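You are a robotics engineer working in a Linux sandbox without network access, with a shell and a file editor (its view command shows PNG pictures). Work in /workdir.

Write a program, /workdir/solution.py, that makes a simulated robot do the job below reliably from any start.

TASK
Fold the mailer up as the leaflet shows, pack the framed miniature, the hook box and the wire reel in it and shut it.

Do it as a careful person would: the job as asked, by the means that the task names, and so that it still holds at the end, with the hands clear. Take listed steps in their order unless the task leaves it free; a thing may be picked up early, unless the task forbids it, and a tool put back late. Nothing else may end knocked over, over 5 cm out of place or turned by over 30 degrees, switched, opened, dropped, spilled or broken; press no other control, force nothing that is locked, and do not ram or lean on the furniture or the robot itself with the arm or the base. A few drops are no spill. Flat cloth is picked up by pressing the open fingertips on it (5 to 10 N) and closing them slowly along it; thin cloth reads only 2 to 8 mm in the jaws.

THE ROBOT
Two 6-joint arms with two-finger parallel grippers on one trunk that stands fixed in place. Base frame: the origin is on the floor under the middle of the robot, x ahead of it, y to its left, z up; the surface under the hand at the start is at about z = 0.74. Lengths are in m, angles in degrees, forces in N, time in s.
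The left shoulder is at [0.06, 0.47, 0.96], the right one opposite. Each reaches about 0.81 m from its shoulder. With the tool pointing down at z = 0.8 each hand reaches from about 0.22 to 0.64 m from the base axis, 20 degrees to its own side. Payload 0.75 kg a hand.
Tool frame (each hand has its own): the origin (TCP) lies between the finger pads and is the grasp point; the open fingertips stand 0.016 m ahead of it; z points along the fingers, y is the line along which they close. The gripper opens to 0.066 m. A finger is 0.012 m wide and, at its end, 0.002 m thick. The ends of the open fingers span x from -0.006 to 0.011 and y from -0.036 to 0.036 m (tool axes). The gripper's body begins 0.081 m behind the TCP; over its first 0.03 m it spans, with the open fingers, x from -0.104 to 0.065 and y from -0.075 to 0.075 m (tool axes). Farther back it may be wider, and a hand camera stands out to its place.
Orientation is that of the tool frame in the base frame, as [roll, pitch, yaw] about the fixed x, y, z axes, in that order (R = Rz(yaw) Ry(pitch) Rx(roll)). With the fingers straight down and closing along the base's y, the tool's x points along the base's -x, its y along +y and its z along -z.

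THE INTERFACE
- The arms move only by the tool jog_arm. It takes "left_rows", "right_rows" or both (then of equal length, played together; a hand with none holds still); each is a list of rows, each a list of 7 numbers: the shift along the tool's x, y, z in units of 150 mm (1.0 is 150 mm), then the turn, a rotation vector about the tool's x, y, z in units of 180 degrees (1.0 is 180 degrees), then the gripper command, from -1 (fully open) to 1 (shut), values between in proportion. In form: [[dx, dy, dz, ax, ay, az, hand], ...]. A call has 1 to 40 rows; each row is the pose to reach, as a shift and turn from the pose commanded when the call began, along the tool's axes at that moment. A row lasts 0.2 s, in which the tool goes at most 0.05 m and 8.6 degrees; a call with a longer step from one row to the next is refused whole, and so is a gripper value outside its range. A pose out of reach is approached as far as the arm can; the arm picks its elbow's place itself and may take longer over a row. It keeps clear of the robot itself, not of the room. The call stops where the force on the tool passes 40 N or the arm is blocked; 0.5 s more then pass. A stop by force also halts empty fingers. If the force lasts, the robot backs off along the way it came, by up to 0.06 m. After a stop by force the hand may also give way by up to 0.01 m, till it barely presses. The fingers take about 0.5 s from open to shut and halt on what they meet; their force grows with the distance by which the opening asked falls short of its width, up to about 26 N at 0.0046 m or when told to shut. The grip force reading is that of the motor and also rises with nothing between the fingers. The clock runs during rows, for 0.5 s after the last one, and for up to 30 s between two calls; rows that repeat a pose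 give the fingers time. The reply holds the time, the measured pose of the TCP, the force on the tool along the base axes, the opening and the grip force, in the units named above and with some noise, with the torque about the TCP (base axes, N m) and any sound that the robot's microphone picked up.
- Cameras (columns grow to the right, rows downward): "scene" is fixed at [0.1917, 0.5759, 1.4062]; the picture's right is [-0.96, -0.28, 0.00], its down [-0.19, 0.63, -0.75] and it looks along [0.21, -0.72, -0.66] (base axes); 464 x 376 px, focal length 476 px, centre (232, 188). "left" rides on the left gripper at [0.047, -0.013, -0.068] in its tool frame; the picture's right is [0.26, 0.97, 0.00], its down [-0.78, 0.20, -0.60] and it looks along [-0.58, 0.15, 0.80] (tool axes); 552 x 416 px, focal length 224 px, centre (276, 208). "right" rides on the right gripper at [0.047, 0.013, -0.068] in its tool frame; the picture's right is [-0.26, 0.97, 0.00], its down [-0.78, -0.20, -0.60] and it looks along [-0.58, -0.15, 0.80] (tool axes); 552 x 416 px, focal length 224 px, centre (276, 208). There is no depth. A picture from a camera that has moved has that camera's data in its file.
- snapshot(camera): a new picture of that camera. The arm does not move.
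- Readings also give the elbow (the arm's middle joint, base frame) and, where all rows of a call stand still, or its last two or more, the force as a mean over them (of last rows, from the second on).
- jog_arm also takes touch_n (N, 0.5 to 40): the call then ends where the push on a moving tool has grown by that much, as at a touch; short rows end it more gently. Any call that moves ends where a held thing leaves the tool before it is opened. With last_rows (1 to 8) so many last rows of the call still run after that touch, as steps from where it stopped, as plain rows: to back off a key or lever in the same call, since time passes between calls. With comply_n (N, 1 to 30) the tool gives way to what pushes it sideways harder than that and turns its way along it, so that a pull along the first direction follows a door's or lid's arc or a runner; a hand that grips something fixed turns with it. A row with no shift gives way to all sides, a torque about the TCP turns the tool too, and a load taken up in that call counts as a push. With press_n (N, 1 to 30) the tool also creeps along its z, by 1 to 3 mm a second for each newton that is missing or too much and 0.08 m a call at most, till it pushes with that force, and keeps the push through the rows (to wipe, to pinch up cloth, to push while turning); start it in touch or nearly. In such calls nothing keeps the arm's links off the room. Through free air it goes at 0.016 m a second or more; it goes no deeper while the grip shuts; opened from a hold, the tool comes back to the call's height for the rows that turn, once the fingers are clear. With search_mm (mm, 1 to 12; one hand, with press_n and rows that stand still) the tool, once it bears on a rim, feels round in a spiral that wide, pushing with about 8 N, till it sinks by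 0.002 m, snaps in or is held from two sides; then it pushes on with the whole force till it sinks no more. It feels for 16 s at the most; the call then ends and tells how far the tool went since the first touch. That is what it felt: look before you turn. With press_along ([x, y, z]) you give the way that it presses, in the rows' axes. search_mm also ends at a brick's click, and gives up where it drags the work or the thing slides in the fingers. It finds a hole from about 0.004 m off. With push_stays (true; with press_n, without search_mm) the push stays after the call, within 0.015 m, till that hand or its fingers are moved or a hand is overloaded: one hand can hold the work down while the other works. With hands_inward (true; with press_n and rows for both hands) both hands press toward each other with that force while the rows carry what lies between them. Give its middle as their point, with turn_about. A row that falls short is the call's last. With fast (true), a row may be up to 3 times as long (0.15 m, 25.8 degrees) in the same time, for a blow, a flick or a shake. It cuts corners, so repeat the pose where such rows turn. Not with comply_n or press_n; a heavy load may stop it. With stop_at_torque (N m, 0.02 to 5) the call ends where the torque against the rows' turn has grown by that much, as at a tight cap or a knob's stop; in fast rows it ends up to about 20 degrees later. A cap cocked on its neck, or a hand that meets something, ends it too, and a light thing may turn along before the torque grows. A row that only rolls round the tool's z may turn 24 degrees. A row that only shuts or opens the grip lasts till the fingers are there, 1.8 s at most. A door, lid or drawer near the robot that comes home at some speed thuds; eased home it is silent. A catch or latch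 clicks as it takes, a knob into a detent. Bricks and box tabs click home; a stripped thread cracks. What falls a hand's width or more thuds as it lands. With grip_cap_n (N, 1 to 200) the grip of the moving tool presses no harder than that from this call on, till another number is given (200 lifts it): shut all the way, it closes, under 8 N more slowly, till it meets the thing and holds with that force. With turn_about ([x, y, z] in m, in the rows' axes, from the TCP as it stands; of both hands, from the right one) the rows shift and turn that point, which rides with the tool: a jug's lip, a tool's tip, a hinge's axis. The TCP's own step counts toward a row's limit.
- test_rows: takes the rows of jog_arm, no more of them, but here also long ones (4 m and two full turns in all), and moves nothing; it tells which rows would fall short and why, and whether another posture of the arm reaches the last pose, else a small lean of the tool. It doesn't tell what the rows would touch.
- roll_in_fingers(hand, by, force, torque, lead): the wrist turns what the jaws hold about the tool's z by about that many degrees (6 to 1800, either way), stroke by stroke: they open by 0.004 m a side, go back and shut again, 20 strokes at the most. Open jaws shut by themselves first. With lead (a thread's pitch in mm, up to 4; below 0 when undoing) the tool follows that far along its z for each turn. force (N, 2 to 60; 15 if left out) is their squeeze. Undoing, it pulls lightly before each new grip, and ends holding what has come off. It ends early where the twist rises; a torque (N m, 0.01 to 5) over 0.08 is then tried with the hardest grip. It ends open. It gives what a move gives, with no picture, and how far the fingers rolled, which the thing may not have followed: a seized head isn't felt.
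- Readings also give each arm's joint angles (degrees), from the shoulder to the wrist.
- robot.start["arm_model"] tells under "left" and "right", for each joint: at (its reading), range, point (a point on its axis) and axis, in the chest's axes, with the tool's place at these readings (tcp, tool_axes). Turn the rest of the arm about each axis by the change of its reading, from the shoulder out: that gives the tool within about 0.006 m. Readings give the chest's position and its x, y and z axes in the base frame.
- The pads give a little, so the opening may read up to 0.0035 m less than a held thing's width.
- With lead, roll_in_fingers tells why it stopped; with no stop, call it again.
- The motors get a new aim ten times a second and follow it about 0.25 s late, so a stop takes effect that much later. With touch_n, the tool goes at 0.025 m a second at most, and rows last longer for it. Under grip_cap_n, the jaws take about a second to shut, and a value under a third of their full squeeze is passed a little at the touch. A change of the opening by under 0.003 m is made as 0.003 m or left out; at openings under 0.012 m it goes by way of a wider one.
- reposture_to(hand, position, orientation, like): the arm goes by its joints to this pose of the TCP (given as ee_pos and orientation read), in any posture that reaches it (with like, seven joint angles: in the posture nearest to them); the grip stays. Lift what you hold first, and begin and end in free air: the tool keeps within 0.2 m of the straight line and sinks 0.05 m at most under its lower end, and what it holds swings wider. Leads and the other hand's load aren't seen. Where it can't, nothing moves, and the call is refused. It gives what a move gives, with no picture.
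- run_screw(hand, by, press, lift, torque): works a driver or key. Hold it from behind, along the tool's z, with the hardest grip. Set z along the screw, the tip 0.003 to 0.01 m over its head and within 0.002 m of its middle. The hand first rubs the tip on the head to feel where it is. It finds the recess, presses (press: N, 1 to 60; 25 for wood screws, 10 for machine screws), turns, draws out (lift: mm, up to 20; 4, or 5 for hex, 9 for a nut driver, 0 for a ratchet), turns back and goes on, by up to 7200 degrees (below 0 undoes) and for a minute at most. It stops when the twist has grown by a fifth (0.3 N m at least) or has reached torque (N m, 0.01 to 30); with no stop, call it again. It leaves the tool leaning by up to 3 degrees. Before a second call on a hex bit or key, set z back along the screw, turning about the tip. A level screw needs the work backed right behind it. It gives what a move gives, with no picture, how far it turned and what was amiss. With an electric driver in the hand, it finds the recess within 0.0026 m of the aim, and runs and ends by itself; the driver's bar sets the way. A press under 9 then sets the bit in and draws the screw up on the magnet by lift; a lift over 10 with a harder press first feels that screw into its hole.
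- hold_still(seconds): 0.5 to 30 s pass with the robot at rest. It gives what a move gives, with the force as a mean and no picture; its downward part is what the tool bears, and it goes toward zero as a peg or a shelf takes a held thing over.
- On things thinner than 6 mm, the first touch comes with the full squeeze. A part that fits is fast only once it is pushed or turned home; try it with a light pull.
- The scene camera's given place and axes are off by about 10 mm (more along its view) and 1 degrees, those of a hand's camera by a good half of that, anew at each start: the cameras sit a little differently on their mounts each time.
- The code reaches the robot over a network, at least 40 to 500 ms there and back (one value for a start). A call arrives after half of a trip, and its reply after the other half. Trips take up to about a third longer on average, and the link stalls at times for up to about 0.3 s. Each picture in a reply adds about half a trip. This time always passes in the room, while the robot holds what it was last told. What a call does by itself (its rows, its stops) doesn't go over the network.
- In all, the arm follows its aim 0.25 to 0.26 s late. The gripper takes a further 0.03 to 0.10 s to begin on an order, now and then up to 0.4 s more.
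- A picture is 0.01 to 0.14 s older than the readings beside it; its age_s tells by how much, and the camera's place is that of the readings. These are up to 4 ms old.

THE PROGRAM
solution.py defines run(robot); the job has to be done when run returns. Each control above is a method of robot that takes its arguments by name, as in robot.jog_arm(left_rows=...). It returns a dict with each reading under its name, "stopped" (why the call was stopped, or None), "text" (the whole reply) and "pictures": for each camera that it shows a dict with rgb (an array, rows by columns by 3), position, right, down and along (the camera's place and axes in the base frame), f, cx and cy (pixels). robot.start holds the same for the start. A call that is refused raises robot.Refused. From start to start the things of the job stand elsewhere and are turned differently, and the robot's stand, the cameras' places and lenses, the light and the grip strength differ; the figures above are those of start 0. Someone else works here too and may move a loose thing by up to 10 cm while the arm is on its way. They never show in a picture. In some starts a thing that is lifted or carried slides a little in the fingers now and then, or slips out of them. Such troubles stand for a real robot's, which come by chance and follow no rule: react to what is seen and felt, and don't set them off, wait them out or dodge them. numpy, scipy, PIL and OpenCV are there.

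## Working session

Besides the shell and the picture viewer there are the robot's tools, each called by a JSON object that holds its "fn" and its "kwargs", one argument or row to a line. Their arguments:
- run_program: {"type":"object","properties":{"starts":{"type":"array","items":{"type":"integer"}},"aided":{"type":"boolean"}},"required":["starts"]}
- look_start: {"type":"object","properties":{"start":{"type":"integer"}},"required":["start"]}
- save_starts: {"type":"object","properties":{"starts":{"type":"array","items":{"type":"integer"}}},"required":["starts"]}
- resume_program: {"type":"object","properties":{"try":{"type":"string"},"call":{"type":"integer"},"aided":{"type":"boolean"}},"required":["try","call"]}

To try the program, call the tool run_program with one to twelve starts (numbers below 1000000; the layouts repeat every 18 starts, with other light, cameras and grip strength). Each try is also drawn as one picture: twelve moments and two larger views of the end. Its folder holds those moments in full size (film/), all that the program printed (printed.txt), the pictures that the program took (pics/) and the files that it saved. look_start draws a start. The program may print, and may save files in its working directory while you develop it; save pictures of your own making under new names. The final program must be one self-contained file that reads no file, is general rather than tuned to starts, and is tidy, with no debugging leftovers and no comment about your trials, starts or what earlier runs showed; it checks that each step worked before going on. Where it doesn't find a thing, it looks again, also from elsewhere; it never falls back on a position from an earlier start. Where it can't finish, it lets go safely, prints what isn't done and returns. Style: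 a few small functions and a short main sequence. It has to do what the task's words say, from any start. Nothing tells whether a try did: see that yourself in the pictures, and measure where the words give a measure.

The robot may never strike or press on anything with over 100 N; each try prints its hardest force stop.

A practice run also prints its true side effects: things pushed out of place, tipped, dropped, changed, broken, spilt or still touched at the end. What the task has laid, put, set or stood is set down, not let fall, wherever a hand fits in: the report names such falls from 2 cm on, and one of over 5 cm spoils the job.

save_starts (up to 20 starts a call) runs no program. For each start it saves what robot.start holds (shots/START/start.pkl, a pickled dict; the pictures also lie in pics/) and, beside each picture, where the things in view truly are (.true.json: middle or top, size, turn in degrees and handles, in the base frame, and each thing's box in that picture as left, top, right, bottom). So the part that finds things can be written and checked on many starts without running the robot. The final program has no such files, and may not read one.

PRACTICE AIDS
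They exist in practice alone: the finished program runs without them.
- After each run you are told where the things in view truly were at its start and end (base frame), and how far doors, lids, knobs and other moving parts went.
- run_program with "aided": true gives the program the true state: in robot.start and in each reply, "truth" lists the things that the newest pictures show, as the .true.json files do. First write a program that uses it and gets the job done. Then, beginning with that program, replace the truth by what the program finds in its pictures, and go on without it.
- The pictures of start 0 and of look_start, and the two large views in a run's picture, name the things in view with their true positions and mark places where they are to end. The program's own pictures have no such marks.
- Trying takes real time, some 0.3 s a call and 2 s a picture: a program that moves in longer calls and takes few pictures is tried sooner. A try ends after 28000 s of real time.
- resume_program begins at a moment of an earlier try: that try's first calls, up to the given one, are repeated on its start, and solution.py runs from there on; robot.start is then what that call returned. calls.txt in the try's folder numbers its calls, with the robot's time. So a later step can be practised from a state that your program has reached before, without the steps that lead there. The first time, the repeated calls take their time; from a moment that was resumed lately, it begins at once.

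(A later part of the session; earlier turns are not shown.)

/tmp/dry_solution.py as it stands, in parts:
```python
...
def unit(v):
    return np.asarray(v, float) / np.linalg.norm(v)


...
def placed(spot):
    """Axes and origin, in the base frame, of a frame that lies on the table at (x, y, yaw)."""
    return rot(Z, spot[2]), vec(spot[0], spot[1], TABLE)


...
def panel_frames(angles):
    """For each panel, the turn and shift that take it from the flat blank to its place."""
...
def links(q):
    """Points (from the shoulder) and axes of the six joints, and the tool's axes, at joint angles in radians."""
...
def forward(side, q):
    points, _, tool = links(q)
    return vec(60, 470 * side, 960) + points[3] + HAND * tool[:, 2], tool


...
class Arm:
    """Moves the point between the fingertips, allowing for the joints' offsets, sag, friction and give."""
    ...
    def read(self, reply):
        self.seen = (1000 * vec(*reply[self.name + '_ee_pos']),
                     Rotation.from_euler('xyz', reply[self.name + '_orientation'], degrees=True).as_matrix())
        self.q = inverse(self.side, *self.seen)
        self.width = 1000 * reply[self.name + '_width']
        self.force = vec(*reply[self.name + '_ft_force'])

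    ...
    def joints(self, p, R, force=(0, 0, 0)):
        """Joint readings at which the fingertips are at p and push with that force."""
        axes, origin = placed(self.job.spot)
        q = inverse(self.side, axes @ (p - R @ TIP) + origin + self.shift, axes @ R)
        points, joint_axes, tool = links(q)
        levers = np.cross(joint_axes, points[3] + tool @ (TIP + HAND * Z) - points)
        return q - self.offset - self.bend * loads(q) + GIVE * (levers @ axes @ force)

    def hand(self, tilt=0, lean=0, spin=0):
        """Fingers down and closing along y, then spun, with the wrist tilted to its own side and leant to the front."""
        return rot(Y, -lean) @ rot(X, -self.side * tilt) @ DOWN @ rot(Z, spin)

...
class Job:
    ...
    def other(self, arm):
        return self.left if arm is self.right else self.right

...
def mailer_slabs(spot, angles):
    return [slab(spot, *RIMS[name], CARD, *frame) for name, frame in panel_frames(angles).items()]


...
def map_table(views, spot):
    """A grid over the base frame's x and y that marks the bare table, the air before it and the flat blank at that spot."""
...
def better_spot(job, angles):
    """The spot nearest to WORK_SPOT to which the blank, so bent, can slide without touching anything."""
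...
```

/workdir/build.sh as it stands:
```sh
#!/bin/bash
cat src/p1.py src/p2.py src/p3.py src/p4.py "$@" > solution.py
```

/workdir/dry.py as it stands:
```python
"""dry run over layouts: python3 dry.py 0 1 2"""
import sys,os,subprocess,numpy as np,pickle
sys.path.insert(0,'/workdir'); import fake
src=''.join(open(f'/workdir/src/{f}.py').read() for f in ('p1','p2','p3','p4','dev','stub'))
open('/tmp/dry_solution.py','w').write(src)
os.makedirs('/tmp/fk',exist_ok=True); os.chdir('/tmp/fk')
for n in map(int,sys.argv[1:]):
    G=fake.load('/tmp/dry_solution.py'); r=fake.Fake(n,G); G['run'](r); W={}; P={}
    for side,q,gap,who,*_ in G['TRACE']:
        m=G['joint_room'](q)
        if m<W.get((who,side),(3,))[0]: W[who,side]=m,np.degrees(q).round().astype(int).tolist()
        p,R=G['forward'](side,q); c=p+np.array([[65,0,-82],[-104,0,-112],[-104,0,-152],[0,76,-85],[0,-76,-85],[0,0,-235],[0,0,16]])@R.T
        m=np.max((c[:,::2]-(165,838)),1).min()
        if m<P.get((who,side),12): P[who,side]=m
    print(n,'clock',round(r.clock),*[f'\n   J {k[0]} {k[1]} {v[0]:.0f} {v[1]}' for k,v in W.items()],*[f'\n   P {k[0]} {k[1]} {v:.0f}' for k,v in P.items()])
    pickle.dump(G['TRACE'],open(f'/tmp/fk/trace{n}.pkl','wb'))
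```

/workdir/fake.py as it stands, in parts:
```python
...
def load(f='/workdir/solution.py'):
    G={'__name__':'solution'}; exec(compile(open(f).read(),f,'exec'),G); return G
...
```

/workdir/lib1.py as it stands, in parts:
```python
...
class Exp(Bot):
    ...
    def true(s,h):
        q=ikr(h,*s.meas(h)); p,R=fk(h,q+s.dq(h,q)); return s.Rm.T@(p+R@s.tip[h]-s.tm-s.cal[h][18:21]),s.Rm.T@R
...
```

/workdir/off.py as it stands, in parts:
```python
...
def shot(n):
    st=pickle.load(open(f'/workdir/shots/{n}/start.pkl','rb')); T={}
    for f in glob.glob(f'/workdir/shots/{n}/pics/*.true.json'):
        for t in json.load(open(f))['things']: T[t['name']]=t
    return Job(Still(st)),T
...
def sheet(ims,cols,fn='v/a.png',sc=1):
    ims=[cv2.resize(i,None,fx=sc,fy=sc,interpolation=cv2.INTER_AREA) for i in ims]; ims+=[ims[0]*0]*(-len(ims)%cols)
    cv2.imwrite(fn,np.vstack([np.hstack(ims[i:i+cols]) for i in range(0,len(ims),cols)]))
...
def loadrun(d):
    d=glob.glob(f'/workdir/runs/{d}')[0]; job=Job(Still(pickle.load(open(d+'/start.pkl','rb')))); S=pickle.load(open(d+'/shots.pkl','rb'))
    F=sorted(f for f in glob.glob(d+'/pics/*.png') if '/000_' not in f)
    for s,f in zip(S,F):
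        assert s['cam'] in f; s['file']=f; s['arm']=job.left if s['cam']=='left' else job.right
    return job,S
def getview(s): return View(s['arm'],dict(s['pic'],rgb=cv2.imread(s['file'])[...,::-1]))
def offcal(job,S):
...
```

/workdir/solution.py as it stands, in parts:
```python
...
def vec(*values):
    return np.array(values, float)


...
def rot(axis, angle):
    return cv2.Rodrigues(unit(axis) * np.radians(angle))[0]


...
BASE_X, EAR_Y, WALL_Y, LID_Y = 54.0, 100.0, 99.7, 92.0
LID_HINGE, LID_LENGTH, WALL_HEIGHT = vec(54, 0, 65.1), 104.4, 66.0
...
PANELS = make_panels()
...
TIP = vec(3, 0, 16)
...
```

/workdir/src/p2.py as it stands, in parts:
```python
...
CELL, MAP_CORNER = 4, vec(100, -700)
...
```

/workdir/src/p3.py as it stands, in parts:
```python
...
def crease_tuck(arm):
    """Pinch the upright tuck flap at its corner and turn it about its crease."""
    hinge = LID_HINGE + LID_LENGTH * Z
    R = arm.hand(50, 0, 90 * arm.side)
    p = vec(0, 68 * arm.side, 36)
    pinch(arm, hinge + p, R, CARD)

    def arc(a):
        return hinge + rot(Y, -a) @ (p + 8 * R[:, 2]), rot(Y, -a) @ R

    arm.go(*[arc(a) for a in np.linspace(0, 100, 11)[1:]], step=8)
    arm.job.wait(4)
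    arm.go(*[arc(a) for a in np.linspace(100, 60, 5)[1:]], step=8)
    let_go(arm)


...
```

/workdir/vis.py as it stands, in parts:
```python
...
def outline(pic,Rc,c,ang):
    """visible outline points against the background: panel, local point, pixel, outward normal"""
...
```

```bash
cd /workdir; tail -32 /tmp/fk/log.txt | cut -c1-200
```

```text
67 t141 let_go/draw_back/go L[-94,61,74] e[1,3,3] F[0,0,0] w34 
68 t143 let_go/park/go L[-91,57,138] e[4,-2,8] F[0,0,0] w34 
69 t150 let_go/park/travel L[-30,202,171] e[0,2,1] F[0,0,0] w66 
70 t151 let_go/draw_back/go R[70,-98,31] e[-2,2,-5] F[0,0,0] w2 
71 t152 let_go/draw_back/jaws R[70,-98,31] e[-2,2,-5] F[0,0,0] w34 
72 t153 let_go/draw_back/go R[48,-100,107] e[-4,0,4] F[0,0,0] w34 
73 t155 let_go/park/go R[51,-96,139] e[0,4,9] F[0,0,0] w34 
74 t157 let_go/park/travel R[-31,-202,171] e[-1,-2,1] F[0,0,0] w66 
75 t160 pinch/pinch/travel R[87,-99,96] e[-2,1,-6] F[0,0,0] w37 
76 t162 pinch/pinch/go R[64,-101,25] e[-6,-1,-10] F[0,0,0] w37 
77 t163 pinch/pinch/jaws R[64,-101,25] e[-6,-1,-10] F[0,0,0] w10 
78 t164 pinch/pinch/jaws R[64,-101,25] e[-6,-1,-10] F[0,0,0] w2 
79 t166 crease_walls/steer_back_wall/go R[56,-99,43] e[-2,1,5] F[0,0,0] w2 
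80 t168 bend/crease_walls/wait R[56,-99,43] e[-2,1,5] F[0,0,0] w2 
81 t170 crease_walls/steer_back_wall/go R[69,-102,30] e[1,-2,-6] F[0,0,0] w2 
82 t172 crease_walls/slide_to/go R[69,-102,30] e[1,-2,-6] F[0,0,0] w2 
83 t173 crease_walls/park/go L[-30,202,171] e[0,2,1] F[0,0,0] w66 
84 t174 crease_walls/park/travel L[-30,202,171] e[0,2,1] F[0,0,0] w66 
85 t181 crease_walls/press/travel L[-96,38,121] e[-1,-2,-4] F[0,0,0] w2 
86 t183 crease_walls/press/go L[-100,44,7] e[-5,4,-8] F[0,0,0] w2 
87 t185 crease_walls/press/go L[-99,42,-4] e[-4,2,-7] F[0,0,0] w2 
# TROUBLE the fingertips do not rest where they should
88 t187 let_go/draw_back/go L[-99,42,-4] e[-4,2,-7] F[0,0,0] w2 
89 t188 let_go/draw_back/jaws L[-99,42,-4] e[-4,2,-7] F[0,0,0] w34 
90 t190 let_go/draw_back/go L[-94,61,74] e[1,3,3] F[0,0,0] w34 
91 t192 let_go/park/go L[-91,57,138] e[4,-2,8] F[0,0,0] w34 
92 t198 let_go/park/travel L[-30,202,171] e[0,2,1] F[0,0,0] w66 
93 t199 let_go/draw_back/go R[69,-102,30] e[1,-2,-6] F[0,0,0] w2 
94 t200 let_go/draw_back/jaws R[69,-102,30] e[1,-2,-6] F[0,0,0] w34 
95 t202 let_go/draw_back/go R[86,-100,115] e[5,0,10] F[0,0,0] w34 
96 t204 let_go/park/go R[85,-101,140] e[4,-1,10] F[0,0,0] w34 
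97 t206 let_go/park/travel R[-31,-202,171] e[-1,-2,1] F[0,0,0] w66 
```

```bash
cd /workdir; cat >> src/stub.py <<'E'
_order = Arm.order
def order(arm, q):
    arm.way = np.zeros(6); return _order(arm, q)
Arm.order = order
E
python3 dry.py 0 2>&1 | tail -30; grep '^#' /tmp/fk/log.txt | cut -c1-200
```

```text
0 clock 881 
   J fold_lid_flaps/crease_tuck -1 -5 [50, 35, 130, -180, 82, 82]
# ===== 0 look the table over
# state spot [347. -91.  -1.] cpu 0
# ===== 1 bring the blank within reach
# state spot [347. -91.  -1.] cpu 0
# ===== 2 fold the back ears
# state spot [347. -91.  -1.] cpu 0
# ===== 3 start the front and back walls
# state spot [365. -15.   0.] cpu 0
# ===== 4 raise the front wall
# state spot [365. -15.   0.] cpu 0
# ===== 5 fold the front ears
# state spot [365. -15.   0.] cpu 0
# ===== 6 roll the side walls over
# state spot [365. -15.   0.] cpu 0
# ===== 7 pack the things
# state spot [365. -15.   0.] cpu 0
# ===== 8 fold the lid wings and the tuck flap
# state spot [365. -15.   0.] cpu 0
# ===== 9 shut the lid
# state spot [365. -15.   0.] cpu 0
```

```bash
cd /workdir; ls shots; (python3 dry.py 1 2 3 4 5 6 7 8 9 2>&1 > /tmp/d1.txt &  python3 dry.py 10 11 12 13 14 15 16 17 > /tmp/d2.txt 2>&1; wait); cat /tmp/d1.txt /tmp/d2.txt | grep -v crease_tuck
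```

```text
0
1
10
11
12
13
14
15
16
17
2
3
4
5
6
7
8
9
1 clock 900 
2 clock 882 
3 clock 891 
4 clock 882 
5 clock 880 
6 clock 887 
7 clock 887 
8 clock 882 
9 clock 879 
10 clock 886 
11 clock 883 
12 clock 880 
   J start_walls/crease_walls -1 -1 [40, 71, 12, 11, 107, 48] 
13 clock 886 
14 clock 932 
   J fold_back_ears/fold_back_ear/lift_flap 1 -2 [-39, 72, 30, -36, 74, 34] 
   J fold_back_ears/fold_back_ear 1 -2 [-39, 72, 30, -37, 74, 34] 
   J fold_back_ears/fold_back_ear/over_bend 1 -0 [-40, 70, 33, -38, 74, 35] 
   J fold_back_ears/fold_back_ear/over_bend -1 -1 [65, 18, 130, -64, 18, -176] 
   P fold_back_ears/fold_back_ear/lift_flap -1 -15 
   P fold_back_ears/fold_back_ear -1 -13 
   P fold_back_ears/fold_back_ear/over_bend -1 -1
15 clock 887 
16 clock 884 
17 clock 912 
```

```bash
cd /workdir; cat > clr2.py <<'E'
"""clearance of the hand's parts along a dry-run trace"""
exec(open('/workdir/off.py').read())
from scipy.spatial import cKDTree
from functools import lru_cache
def loft(secs,st=4.):
    P=[]
    for (d0,*a),(d1,*b) in zip(secs,secs[1:]):
        for t in np.linspace(0,1,int(np.ceil((d1-d0)/st))+1):
            x0,x1,y0,y1=np.array(a)*(1-t)+np.array(b)*t; d=d0+(d1-d0)*t
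            xs=np.linspace(x0,x1,int(abs(x1-x0)/st)+2); ys=np.linspace(y0,y1,int(abs(y1-y0)/st)+2)
            for i,x in enumerate(xs):
                for j,y in enumerate(ys):
                    if t in (0,1) or i in (0,len(xs)-1) or j in (0,len(ys)-1): P.append((x,y,16-d))
    return np.array(P)
@lru_cache(None)
def handpts(side,w):
    H={}; w=w/2
    for n,s in (('f+',1),('f-',-1)):
        P=loft([(0,-2,8,w,w+2),(30,-15,19,w+1,w+19),(58,-28,29,w+4,w+29),(65,-23,23,w+4,w+29),(85,-23,23,w+6,w+30)],4.)*[1,s,1]
        H['tip'+n[1]]=P[P[:,2]>0]; H[n]=P[P[:,2]<=0]
    c=-13*side
    H['rail']=loft([(85,-25,25,-76,76),(109,-25,25,-76,76)],6.); H['cam']=loft([(82,40,68,c-11,c+11),(105,25,68,c-11,c+11)],5.)
    H['motor']=loft([(109,-43,20,-22,22),(150,-43,20,-24,24),(235,-40,35,-38,38)],8.); H['brk']=loft([(112,-104,-43,-22,22),(152,-104,-43,-22,22)],7.)
    return H
def cloud(side,q,gap,spot):
    p,R=forward(side,q); A,o=placed(spot); H={n:(P@R.T+p-o)@A for n,P in handpts(side,round(gap)).items()}
    pts,ax,_=links(q); sh=vec(60,470*side,960); el,wr=pts[2]+sh,pts[3]+sh; a=unit(el-wr); u=unit(np.cross(a,Z+.01)); v=np.cross(a,u)
    H['fore']=(np.array([wr+(el-wr)*t+33*(np.cos(f)*u+np.sin(f)*v) for t in np.linspace(0,1,20) for f in np.linspace(0,6.28,12)])-o)@A
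    return H
def pdist(P,name,F):
    R,t=F[name]; L=(P-t)@R; Q=PANELS[name].outline[:,:2]; E=np.roll(Q,-1,0)-Q
    D=L[:,None,:2]-Q; s=np.clip((D*E).sum(2)/(E*E).sum(1),0,1); de=np.linalg.norm(D-s[...,None]*E,axis=2).min(1)
    ins=((E[:,0]*D[...,1]-E[:,1]*D[...,0])>=0).all(1)
    return np.hypot(np.where(ins,0,de),np.maximum(abs(L[:,2])-1.5,0))
def clear(H,ang,skip=(),other=None,tips=False):
    F=panel_frames(ang); out=[]
    for n,P in H.items():
        if n[:3]=='tip' and not tips: continue
        if n[:3]!='tip' and n[0]!='f' or n=='fore': out.append((P[:,2].min(),n,'table'))
        for m in PANELS:
            if m not in skip: out.append((pdist(P,m,F).min(),n,m))
    if other is not None:
        for k,Q in other.items():
            T=cKDTree(Q)
            for n,P in H.items(): out.append((T.query(P[::2],distance_upper_bound=60)[0].min(),n,'other '+k))
    return sorted(out)
def show(o,k=3): return '; '.join(f'{a}-{b} {d:.0f}' for d,a,b in o[:k])
def drawing(Hs,ang,sc=1.1,views=((0,1),(1,2),(0,2)),size=(480,420)):
    F=panel_frames(ang); T=[]
    for a,b in views:
        im=np.full((*size,3),255,'u1'); f=lambda P:np.int32(np.c_[size[1]/2+P[:,a]*sc*(-1 if a==1 else 1),(size[0]/2 if b==1 else size[0]-20)-P[:,b]*sc])
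        for H,c in zip(Hs,((200,120,0),(0,0,220),(0,150,0),(150,0,150))):
            for P in H.values(): cv2.polylines(im,[cv2.convexHull(f(P))],True,c,1,cv2.LINE_AA)
        for n,(R,t) in F.items(): cv2.polylines(im,[f(PANELS[n].outline@R.T+t)],True,(0,0,0),1,cv2.LINE_AA)
        T.append(im)
    return np.hstack(T)
if __name__=='__main__':
    T=pickle.load(open(f'/tmp/fk/trace{sys.argv[1]}.pkl','rb')); last=None; acc={}
    def flush():
        o=sorted((d,*k) for k,d in acc.items() if d<(25 if k[1].startswith('other') else 8))
        if o: print(last,show(o,6))
    for side,q,gap,who,spot,ang,exp,oq,og in T[::2]:
        if len(sys.argv)>2 and not any(k in who for k in sys.argv[2:]): continue
        if (who,side)!=last: flush(); acc={}; last=who,side
        H=cloud(side,q,gap,spot); free='park' in who
        for d,a,b in clear(H,ang|exp if free else ang,skip=() if free else exp,other=cloud(-side,oq,og,spot),tips=free): acc[a,b]=min(d,acc.get((a,b),99))
    flush()
E
time python3 clr2.py 0
```

```text
('fold_back_ears/let_go/draw_back', -1) f--base 4
('fold_back_ears/let_go/draw_back', 1) f+-base 4
('start_walls/crease_walls', -1) f+-right back ear 3; f--right back ear 5
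('start_walls/crease_walls/steer_back_wall', -1) f+-right back ear 0; f--right back ear 0
('start_walls/crease_walls/slide_to', -1) f--right back ear 0; f+-right back ear 4
('start_walls/crease_walls/steer_back_wall', -1) f+-right back ear 0; f--right back ear 1
('start_walls/crease_walls/steer_back_wall', -1) f+-right back ear 0; f--right back ear 0
('raise_front_wall/hold_base', 1) f+-left back ear 2
('raise_front_wall/fold_front_wall/over_bend', -1) f--right back ear 3; brk-other rail 19
('raise_front_wall/let_go/draw_back', 1) f+-left back ear 0
('raise_front_wall/hold_base', -1) f--right back ear 7
('raise_front_wall/let_go/draw_back', -1) f--right back ear 5
('fold_front_ears/hold_front_wall', 1) f+-front 0; f--front 3
('fold_front_ears/fold_front_ear/over_bend', -1) f--front 6; f+-front 7
('fold_front_ears/let_go/draw_back', 1) f+-front 0; f--front 0
('fold_front_ears/hold_front_wall', -1) f--front 0; f+-front 2
('fold_front_ears/fold_front_ear/park', 1) f--left front ear 7
('fold_front_ears/let_go/draw_back', -1) f+-front 0; f--front 0
('roll_side_walls/raise_back_wall', -1) f+-right back ear 0; f--right back ear 0
('roll_side_walls/raise_back_wall/steer_back_wall', -1) cam-front 0; f+-right back ear 0; f+-right front ear 0; f--right back ear 0; cam-right front ear 0; f--right front ear 2
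('roll_side_walls/roll_side_wall/raise_side_wall', 1) brk-tuck 6
('roll_side_walls/roll_side_wall/roll_wall', 1) f+-left front ear 0; f--left front ear 0; f--front 3; f--left back ear 5; f+-left back ear 5; brk-lid 5
('roll_side_walls/let_go/draw_back', -1) cam-front 0; cam-right front ear 0; f+-front 7
('roll_side_walls/roll_side_wall/raise_side_wall', -1) brk-tuck 6; f+-other rail 25
('roll_side_walls/roll_side_wall/roll_wall', -1) f+-right front ear 0; f--right front ear 0; f+-front 3; f+-right back ear 5; f--right back ear 5; brk-lid 5
('roll_side_walls/let_go/draw_back', 1) f+-left front ear 0; f+-left outer wall 0; f+-left wall top 0; f--left front ear 0; f--left inner wall 0; f--left wall top 0
('roll_side_walls/let_go/draw_back', -1) f+-right front ear 0; f--right front ear 0; f+-right back ear 5; f--right back ear 5; brk-tuck 5; brk-lid 7
('roll_side_walls/press_wall_top', -1) rail-right wing 5
('roll_side_walls/let_go/draw_back', -1) rail-right wing 5
('roll_side_walls/press_wall_top', 1) rail-left wing 5
('roll_side_walls/let_go/draw_back', 1) rail-left wing 5
('pack/carry/carry', 1) f+-left inner wall 0; brk-lid 0; brk-tuck 1; f+-left wall top 1; f+-left front ear 3; f+-left outer wall 6
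('pack/carry/carry', -1) f+-front 0; f--front 0; f+-right inner wall 3; f+-right wall top 4; f+-right front ear 7
('pack_things/pack/park', -1) f--tuck 5
('pack/carry/carry', -1) brk-lid 0; brk-tuck 0; cam-front 0; f--right inner wall 0; f--right wall top 2; rail-right wall top 2
('fold_lid_flaps/hold_side_wall', 1) f+-left front ear 0; f+-left outer wall 0; f+-left wall top 0; f--left front ear 0; f--left inner wall 0; f--left wall top 0
('fold_lid_flaps/fold_wing/over_bend', -1) rail-tuck 4
('fold_lid_flaps/let_go/draw_back', 1) brk-tuck 0; f+-left front ear 0; f+-left outer wall 0; f+-left wall top 0; f--left front ear 0; f--left inner wall 0
('fold_lid_flaps/hold_side_wall', -1) brk-tuck 0; f+-right front ear 0; f+-right inner wall 0; f+-right wall top 0; f--right front ear 0; f--right outer wall 0
('fold_lid_flaps/fold_wing/over_bend', 1) rail-tuck 3; f--tuck 6
('fold_lid_flaps/let_go/draw_back', -1) brk-tuck 0; f+-right front ear 0; f+-right inner wall 0; f+-right wall top 0; f--right front ear 0; f--right outer wall 0
real	0m37.025s
user	0m37.184s
sys	0m0.040s
```

```bash
cd /workdir; cat > t9.py <<'E'
src=open('clr2.py').read().split("if __name__")[0]; exec(src)
T=pickle.load(open(f'/tmp/fk/trace0.pkl','rb'))
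I=[i for i,t in enumerate(T) if 'carry' in t[3]]
segs=np.split(np.array(I),np.flatnonzero(np.diff(I)>1)+1); ims=[]
for s in segs:
    print('---')
    for i in s:
        side,q,gap,who,spot,ang,exp,oq,og=T[i]; p,R=forward(side,q); A,o=placed(spot); tip=(p+R@TIP-o)@A
        H=cloud(side,q,gap,spot); c=clear(H,ang,tips=True,skip=('base',))
        if c[0][0]<8: print(tip.round(),gap,show(c,5))
    i=min(s,key=lambda i:forward(T[i][0],T[i][1])[0][2]+1000*(i<s[len(s)//2])); side,q,gap,who,spot,ang,*_=T[i]
    ims.append(drawing([cloud(side,q,gap,spot)],ang,size=(330,420)))
print({k:v for k,v in ang.items() if v})
cv2.imwrite('v/a.png',np.vstack(ims))
E
python3 t9.py
```

```text
---
[ 3. 34. 82.] 0 brk-tuck 2; tip+-lid 47; tip--lid 47; f+-front 47; f--front 47
[ 3. 34. 71.] 0 brk-tuck 1; f+-front 40; f--front 40; tip+-front 43; tip--front 43
[ 3. 34. 61.] 0 brk-tuck 1; f+-front 33; f--front 33; brk-lid 34; tip+-front 40
[ 3. 34. 51.] 0 brk-tuck 1; brk-lid 25; f+-front 26; f--front 26; tip+-front 39
[ 3. 34. 40.] 0 brk-tuck 1; brk-lid 15; f+-front 19; f--front 19; f+-left inner wall 36
[ 3. 34. 30.] 0 brk-tuck 1; brk-lid 6; f+-front 11; f--front 11; cam-front 27
[ 3. 34. 25.] 0 brk-tuck 1; brk-lid 2; f+-front 9; f--front 9; cam-front 23
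[ 3. 34. 21.] 0 brk-lid 1; brk-tuck 3; f+-front 8; f--front 8; cam-front 19
[ 3. 34. 16.] 0 brk-lid 0; brk-tuck 4; f+-front 8; f--front 8; cam-front 15
[ 3. 34. 11.] 0 brk-lid 0; brk-tuck 6; f--front 8; f+-front 8; cam-front 11
[ 3. 34.  6.] 0 brk-lid 0; f+-front 7; f--front 7; brk-tuck 8; rail-left wall top 8
[ 3. 34.  6.] 65 f+-left inner wall 0; brk-lid 0; f+-left wall top 0; f+-left front ear 2; f+-left outer wall 6
[ 3. 34. 18.] 65 f+-left inner wall 0; brk-lid 0; f+-left wall top 1; f+-left front ear 3; brk-tuck 3
[ 3. 34. 29.] 65 brk-tuck 1; f+-left inner wall 2; f+-left wall top 3; brk-lid 5; f+-left front ear 7
[ 3. 34. 40.] 65 brk-tuck 1; f+-left inner wall 7; f+-left wall top 7; f+-left front ear 11; f+-left outer wall 13
[ 3. 34. 51.] 65 brk-tuck 1; f+-left inner wall 11; f+-left wall top 12; f+-left front ear 18; f+-left outer wall 18
[ 3. 34. 62.] 65 brk-tuck 1; f+-left inner wall 18; f+-left wall top 18; tip+-left inner wall 19; tip+-left wall top 20
[ 3. 34. 73.] 65 brk-tuck 1; tip+-left inner wall 24; tip+-left wall top 25; f+-left inner wall 25; f+-left wall top 25
[ 3. 34. 84.] 65 brk-tuck 4; tip+-left inner wall 31; tip+-left wall top 32; f+-left wall top 34; f+-left inner wall 35
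---
[-21. -35.  25.] 0 f+-front 6; f--front 6; cam-lid 14; tip+-front 20; tip--front 20
[-21. -35.  21.] 0 f+-front 4; f--front 4; cam-lid 14; tip+-front 20; tip--front 20
[-21. -35.  16.] 0 f+-front 2; f--front 2; cam-lid 14; tip+-front 20; tip--front 20
[-21. -35.  11.] 0 f+-front 0; f--front 0; cam-lid 14; tip+-front 20; tip--front 20
[-21. -35.   6.] 0 f+-front 0; f--front 0; cam-lid 14; tip+-front 20; tip--front 20
[-21. -35.   6.] 62 f+-front 0; f+-right inner wall 0; f--front 0; f+-right wall top 1; f+-right front ear 4
[-21. -35.  18.] 62 f+-right inner wall 3; f+-front 3; f--front 3; f+-right wall top 4; f+-right front ear 7
[-21. -35.  29.] 62 f+-right inner wall 7; f+-right wall top 8; f+-front 8; f--front 8; f+-right front ear 11
---
[ 25. -40.  82.] 0 brk-tuck 2; tip+-lid 24; tip--lid 24; f+-lid 27; f--lid 27
[ 25. -40.  71.] 0 brk-tuck 0; tip+-lid 24; tip--lid 24; tip+-back 25; tip--back 25
[ 25. -40.  61.] 0 brk-tuck 0; tip+-back 24; tip--back 24; tip+-lid 24; tip--lid 24
[ 25. -40.  51.] 0 brk-tuck 0; tip+-back 24; tip--back 24; brk-lid 24; tip+-lid 25
[ 25. -40.  40.] 0 brk-tuck 0; brk-lid 15; cam-front 21; tip+-back 23; tip--back 23
[ 25. -40.  30.] 0 brk-tuck 0; brk-lid 7; cam-front 12; tip+-back 23; tip--back 23
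[ 25. -40.  25.] 0 brk-tuck 0; brk-lid 3; cam-front 8; rail-right wall top 21; rail-right inner wall 22
[ 25. -40.  21.] 0 brk-lid 0; brk-tuck 0; cam-front 4; rail-right wall top 16; rail-right inner wall 17
[ 25. -40.  16.] 0 brk-lid 0; brk-tuck 0; cam-front 0; rail-right wall top 11; rail-right inner wall 13
[ 25. -40.  11.] 0 brk-lid 0; brk-tuck 0; cam-front 0; rail-right wall top 7; rail-right inner wall 8
[ 25. -40.   6.] 0 brk-lid 0; cam-front 0; brk-tuck 1; rail-right wall top 2; rail-right inner wall 3
[ 25. -40.   6.] 51 brk-lid 0; cam-front 0; f--right inner wall 0; brk-tuck 1; f--right wall top 1
[ 25. -40.  18.] 51 brk-lid 0; brk-tuck 0; f--right inner wall 0; cam-front 1; f--right wall top 2
[ 25. -40.  29.] 51 brk-tuck 0; f--right inner wall 0; f--right wall top 2; brk-lid 6; f--right front ear 7
[ 25. -40.  40.] 51 brk-tuck 0; f--right inner wall 6; f--right wall top 7; f--right outer wall 12; brk-lid 15
[ 25. -40.  51.] 51 brk-tuck 0; f--right inner wall 11; f--right wall top 12; f--right outer wall 17; tip--right inner wall 19
[ 25. -40.  62.] 51 brk-tuck 0; f--right inner wall 17; f--right wall top 18; tip--right inner wall 19; tip--right wall top 21
[ 25. -40.  73.] 51 brk-tuck 0; tip+-lid 24; tip--lid 24; tip--right inner wall 24; f--right inner wall 24
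[ 25. -40.  84.] 51 brk-tuck 5; tip+-lid 24; tip--lid 24; f+-lid 27; f--lid 27
{'front': 90, 'back': 89, 'left outer wall': 90, 'left wall top': 80, 'left inner wall': 99, 'left front ear': 92, 'left back ear': 92, 'right outer wall': 90, 'right wall top': 80, 'right inner wall': 99, 'right front ear': 92, 'right back ear': 92}
```

View /workdir/v/a.png

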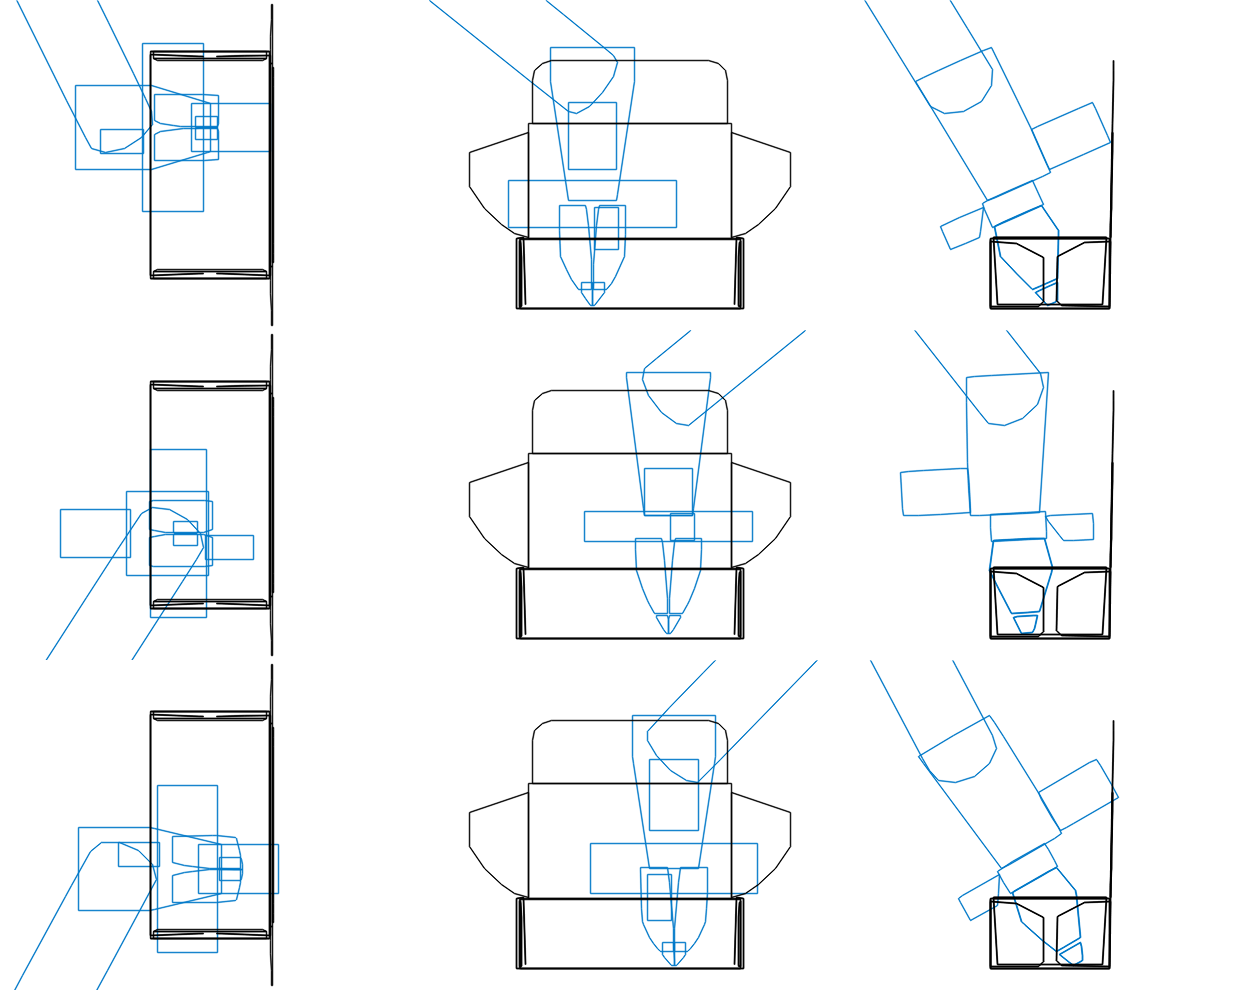

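```bash
cd /workdir; cat > t9.py <<'E'
src=open('clr2.py').read().split("if __name__")[0]; exec(src)
job,_=shot(0); print([(j['range']) for j in job.robot.start['arm_model']['right']['joints']] if 'joints' in job.robot.start['arm_model']['right'] else job.robot.start['arm_model']['right'])
ang={'front': 90, 'back': 90, 'left outer wall': 90, 'left wall top': 80, 'left inner wall': 99, 'left front ear': 92, 'left back ear': 92, 'right outer wall': 90, 'right wall top': 80, 'right inner wall': 99, 'right front ear': 92, 'right back ear': 92}
hinge = LID_HINGE + LID_LENGTH * Z
for arm in job.arms[::-1]:
  for spin in (90,-90):
    for tilt in (50,60,70,80,90):
        R=arm.hand(tilt,0,spin*arm.side); p=vec(0,72*arm.side,36); Q=[];C=[]
        for a in np.linspace(0,100,6):
            q=arm.joints(hinge+rot(Y,-a)@(p+8*R[:,2]),rot(Y,-a)@R); Q.append(q)
            C+=clear(cloud(arm.side,q,3,job.spot),ang|{'tuck':a},skip=('tuck',),other=cloud(-arm.side,job.other(arm).joints(vec(-22,-arm.side*WALL_Y,40),arm.hand(0,24)),9,job.spot))
        print(arm.name,spin,tilt,round(min(map(joint_room,Q))),np.degrees(Q[0]).round(),np.degrees(Q[-1]).round(),show(sorted(C),2))
E
python3 t9.py
```

```text
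{'at': [29.32, 9.76, 0.0, 91.05, -0.1, 80.45, 29.15], 'range': [[-175.0, 175.0], [-104.0, 70.0], [0.0, 0.0], [2.0, 178.0], [-175.0, 175.0], [-105.0, 126.0], [-175.0, 175.0]], 'point': [[0.06, -0.47, -0.0481], [0.06, -0.47, 0.0], [0.06, -0.47, 0.0], [0.1555, -0.4164, 0.2856], [0.3268, -0.3201, 0.2481], [0.4124, -0.272, 0.2293], [0.4105, -0.2733, 0.1246]], 'axis': [[0.0, 0.0, 1.0], [-0.4897, 0.8719, 0.0], [0.0, 0.0, 0.0], [-0.4897, 0.8719, 0.0], [0.8564, 0.4811, -0.1875], [-0.49, 0.8717, -0.0017], [-0.0183, -0.0122, -0.9998]], 'slides': [False, False, False, False, False, False, False], 'tcp': [0.4088, -0.2745, 0.0296], 'tool_axes': [[-0.9998, -0.0025, 0.0175], [-0.0027, 0.9999, -0.0122], [-0.0175, -0.0122, -0.9998]]}
right 90 50 -5 [ 32.  20.  98.  60.  49. -94.] [ 50.  35. 131. 180.  82.  82.] rail-right wall top 14; rail-right outer wall 14
right 90 60 0 [  30.   21.  103.   77.   51. -111.] [ 43.  34. 130. 163.  80.  86.] rail-right outer wall 24; rail-right wall top 24
right 90 70 1 [  28.   24.  106.   91.   56. -125.] [ 37.  34. 127. 146.  78.  91.] cam-right wing 15; cam-right wing 18
right 90 80 3 [  26.   27.  108.  102.   64. -136.] [ 32.  35. 122. 130.  77.  97.] cam-right wing 7; cam-right wing 8
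right 90 90 3 [  26.   32.  109.  111.   74. -144.] [ 29.  36. 116. 116.  77. 105.] cam-right wing 0; cam-right wing 0
right -90 50 -3 [32. 20. 99. 60. 48. 84.] [ 49.  35. 131. 178.  82. -97.] rail-right wall top 17; rail-right outer wall 17
right -90 60 14 [ 29.  21. 103.  77.  51.  68.] [ 42.  34. 130. 161.  80. -94.] f--lid 26; f--right wing 26
right -90 70 30 [ 27.  24. 107.  92.  57.  54.] [ 36.  34. 127. 145.  77. -88.] f--right wing 17; f--lid 22
right -90 80 35 [ 26.  28. 108. 103.  65.  43.] [ 31.  35. 122. 129.  76. -82.] f--right wing 7; rail-right wing 13
right -90 90 34 [ 26.  33. 109. 111.  74.  35.] [ 28.  36. 115. 115.  77. -74.] f--right wing 0; rail-right wing 3
left 90 50 -2 [-35.  23.  93. -59.  47.  90.] [-53.  37. 126. 177.  79. -81.] rail-left wall top 14; rail-left outer wall 14
left 90 60 0 [-33.  23.  99. -77.  48. 108.] [ -47.   36.  125. -166.   77.  -86.] rail-left outer wall 24; rail-left wall top 24
left 90 70 1 [-31.  26. 102. -92.  53. 123.] [ -41.   35.  123. -150.   75.  -91.] cam-left wing 15; cam-left wing 18
left 90 80 2 [ -30.   29.  105. -104.   61.  135.] [ -36.   36.  119. -134.   74.  -98.] cam-left wing 7; cam-left wing 8
left 90 90 3 [ -30.   34.  105. -113.   71.  143.] [ -33.   37.  112. -119.   74. -106.] cam-left wing 0; cam-left wing 0
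left -90 50 -3 [-35.  23.  94. -59.  47. -88.] [-52.  36. 126. 178.  79.  98.] rail-left wall top 17; rail-left outer wall 17
left -90 60 10 [-33.  24.  99. -77.  48. -71.] [ -46.   36.  125. -165.   76.   94.] f+-lid 26; f+-left wing 26
left -90 70 26 [-31.  26. 103. -93.  54. -56.] [ -40.   35.  122. -149.   74.   88.] f+-left wing 17; f+-lid 22
left -90 80 34 [ -30.   30.  105. -105.   62.  -44.] [ -36.   36.  118. -133.   73.   81.] f+-left wing 7; rail-left wing 13
left -90 90 32 [ -30.   35.  105. -114.   71.  -36.] [ -32.   38.  111. -118.   74.   73.] f+-left wing 0; rail-left wing 3
```

```bash
cd /workdir; python3 - <<'E'
import re
s=open('src/p3.py').read()
s=s.replace("R = arm.hand(50, 0, 90 * arm.side)\n    p = vec(0, 68 * arm.side, 36)","R = arm.hand(68, 0, -90 * arm.side)\n    p = vec(0, 72 * arm.side, 36)")
open('src/p3.py','w').write(s)
E
python3 dry.py 14; grep '^# state' /tmp/fk/log.txt; python3 dry.py 12;  grep '^# state' /tmp/fk/log.txt; python3 - <<'E'
import json,glob
for n in (14,12):
  T={}
  for f in glob.glob(f'/workdir/shots/{n}/pics/*.true.json'):
    for t in json.load(open(f))['things']: T[t['name']]=t
  for k,t in T.items():
    if not k.startswith('mailer '): print(k,t['centre'],t.get('size'),t['yaw'])
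E
```

```text
14 clock 928 
   J fold_back_ears/fold_back_ear/lift_flap 1 -2 [-39, 72, 30, -36, 74, 34] 
   J fold_back_ears/fold_back_ear 1 -2 [-39, 72, 30, -37, 74, 34] 
   J fold_back_ears/fold_back_ear/over_bend 1 -0 [-40, 70, 33, -38, 74, 35] 
   J fold_back_ears/fold_back_ear/over_bend -1 -1 [65, 18, 130, -64, 18, -176] 
   P fold_back_ears/fold_back_ear/lift_flap -1 -15 
   P fold_back_ears/fold_back_ear -1 -13 
   P fold_back_ears/fold_back_ear/over_bend -1 -1
# state spot [412. -97. -39.] cpu 0
# state spot [316. -16. -59.] cpu 0
# state spot [316. -16. -59.] cpu 0
# state spot [365. -15.   0.] cpu 0
# state spot [365. -15.   0.] cpu 0
# state spot [365. -15.   0.] cpu 0
# state spot [365. -15.   0.] cpu 0
# state spot [365. -15.   0.] cpu 0
# state spot [365. -15.   0.] cpu 0
# state spot [365. -15.   0.] cpu 0
12 clock 875 
   J start_walls/crease_walls -1 -1 [40, 71, 12, 11, 107, 48]
# state spot [364.  34.  -5.] cpu 0
# state spot [364.  34.  -5.] cpu 0
# state spot [364.  34.  -5.] cpu 0
# state spot [364. -11.  -1.] cpu 0
# state spot [364. -11.  -1.] cpu 0
# state spot [364. -11.  -1.] cpu 0
# state spot [364. -11.  -1.] cpu 0
# state spot [364. -11.  -1.] cpu 0
# state spot [364. -11.  -1.] cpu 0
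# state spot [364. -11.  -1.] cpu 0
mailer [0.412, -0.097, 0.741] [0.206, 0.108, 0.003] -129.0
framed miniature [0.705, 0.265, 0.748] [0.084, 0.058, 0.016] 75.0
hook box [0.404, -0.448, 0.748] [0.055, 0.038, 0.017] 110.0
wire reel [0.568, -0.389, 0.748] [0.044, 0.044, 0.017] 67.0
mailer [0.364, 0.034, 0.741] [0.206, 0.108, 0.003] -95.0
framed miniature [0.494, 0.285, 0.748] [0.084, 0.058, 0.016] -132.0
hook box [0.426, -0.427, 0.748] [0.055, 0.038, 0.017] 130.0
wire reel [0.395, -0.274, 0.748] [0.044, 0.044, 0.017] -78.0
```

```bash
cd /workdir; cat > t9.py <<'E'
exec(open('off.py').read())
ims=[]
for n in (14,6,5,11,15):
    job,S=loadrun(f'052_start{n}'); offcal(job,S); V=[getview(s) for s in S]; job.table=map_table(V,job.spot)
    pickle.dump(job.table,open(f'/tmp/table{n}.pkl','wb'))
    im=cv2.cvtColor(job.table*200,cv2.COLOR_GRAY2BGR); im=cv2.resize(im,None,fx=2,fy=2,interpolation=0)
    new=better_spot(job,{}); print(n,job.spot,new,better_spot(job,{'back':32}))
    for sp,c in ((job.spot,(255,0,0)),(new,(0,0,255))):
        for p,_,_ in mailer_slabs(sp,{}): cv2.polylines(im,[np.int32((p[:,:2]-MAP_CORNER)/2)[:,::-1]],True,c)
    ims.append(im[::-1,::-1].copy())
sheet(ims,2)
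E
python3 t9.py
```

```text
14 [ 412.3 -102.9  -39.6] [385.3 -15.9   1.4] [385.3 -15.9   1.4]
6 [345.9 -57.6 -28.6] [365. -15.   0.] [365. -15.   0.]
5 [287.7 -74.5  11.2] [335.7 -14.5  -4.8] [365. -18.   0.]
11 [379.4  41.8 -10.1] [365. -15.   0.] [365. -15.   0.]
15 [ 331.5 -146.9    3.2] [364.5 -98.9  -0.8] [365. -84.   2.]
```

View /workdir/v/a.png

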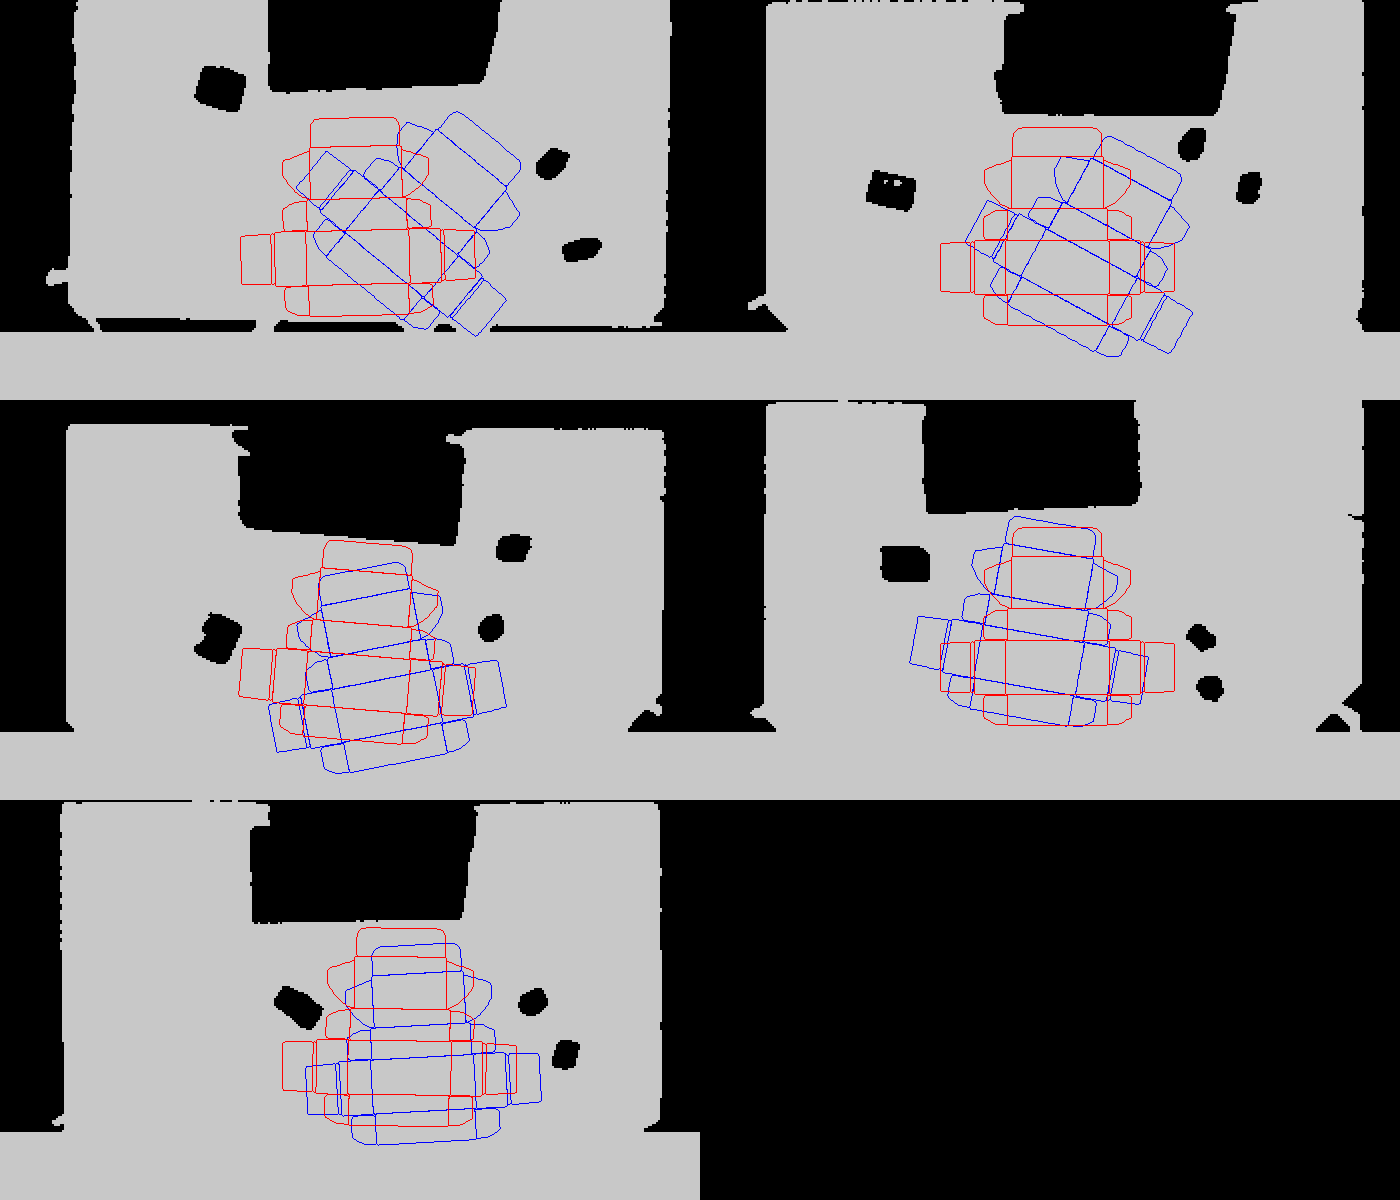

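```bash
cd /workdir; ./build.sh src/dev.py; python3 dry.py 0
```

```text
0 clock 877
```

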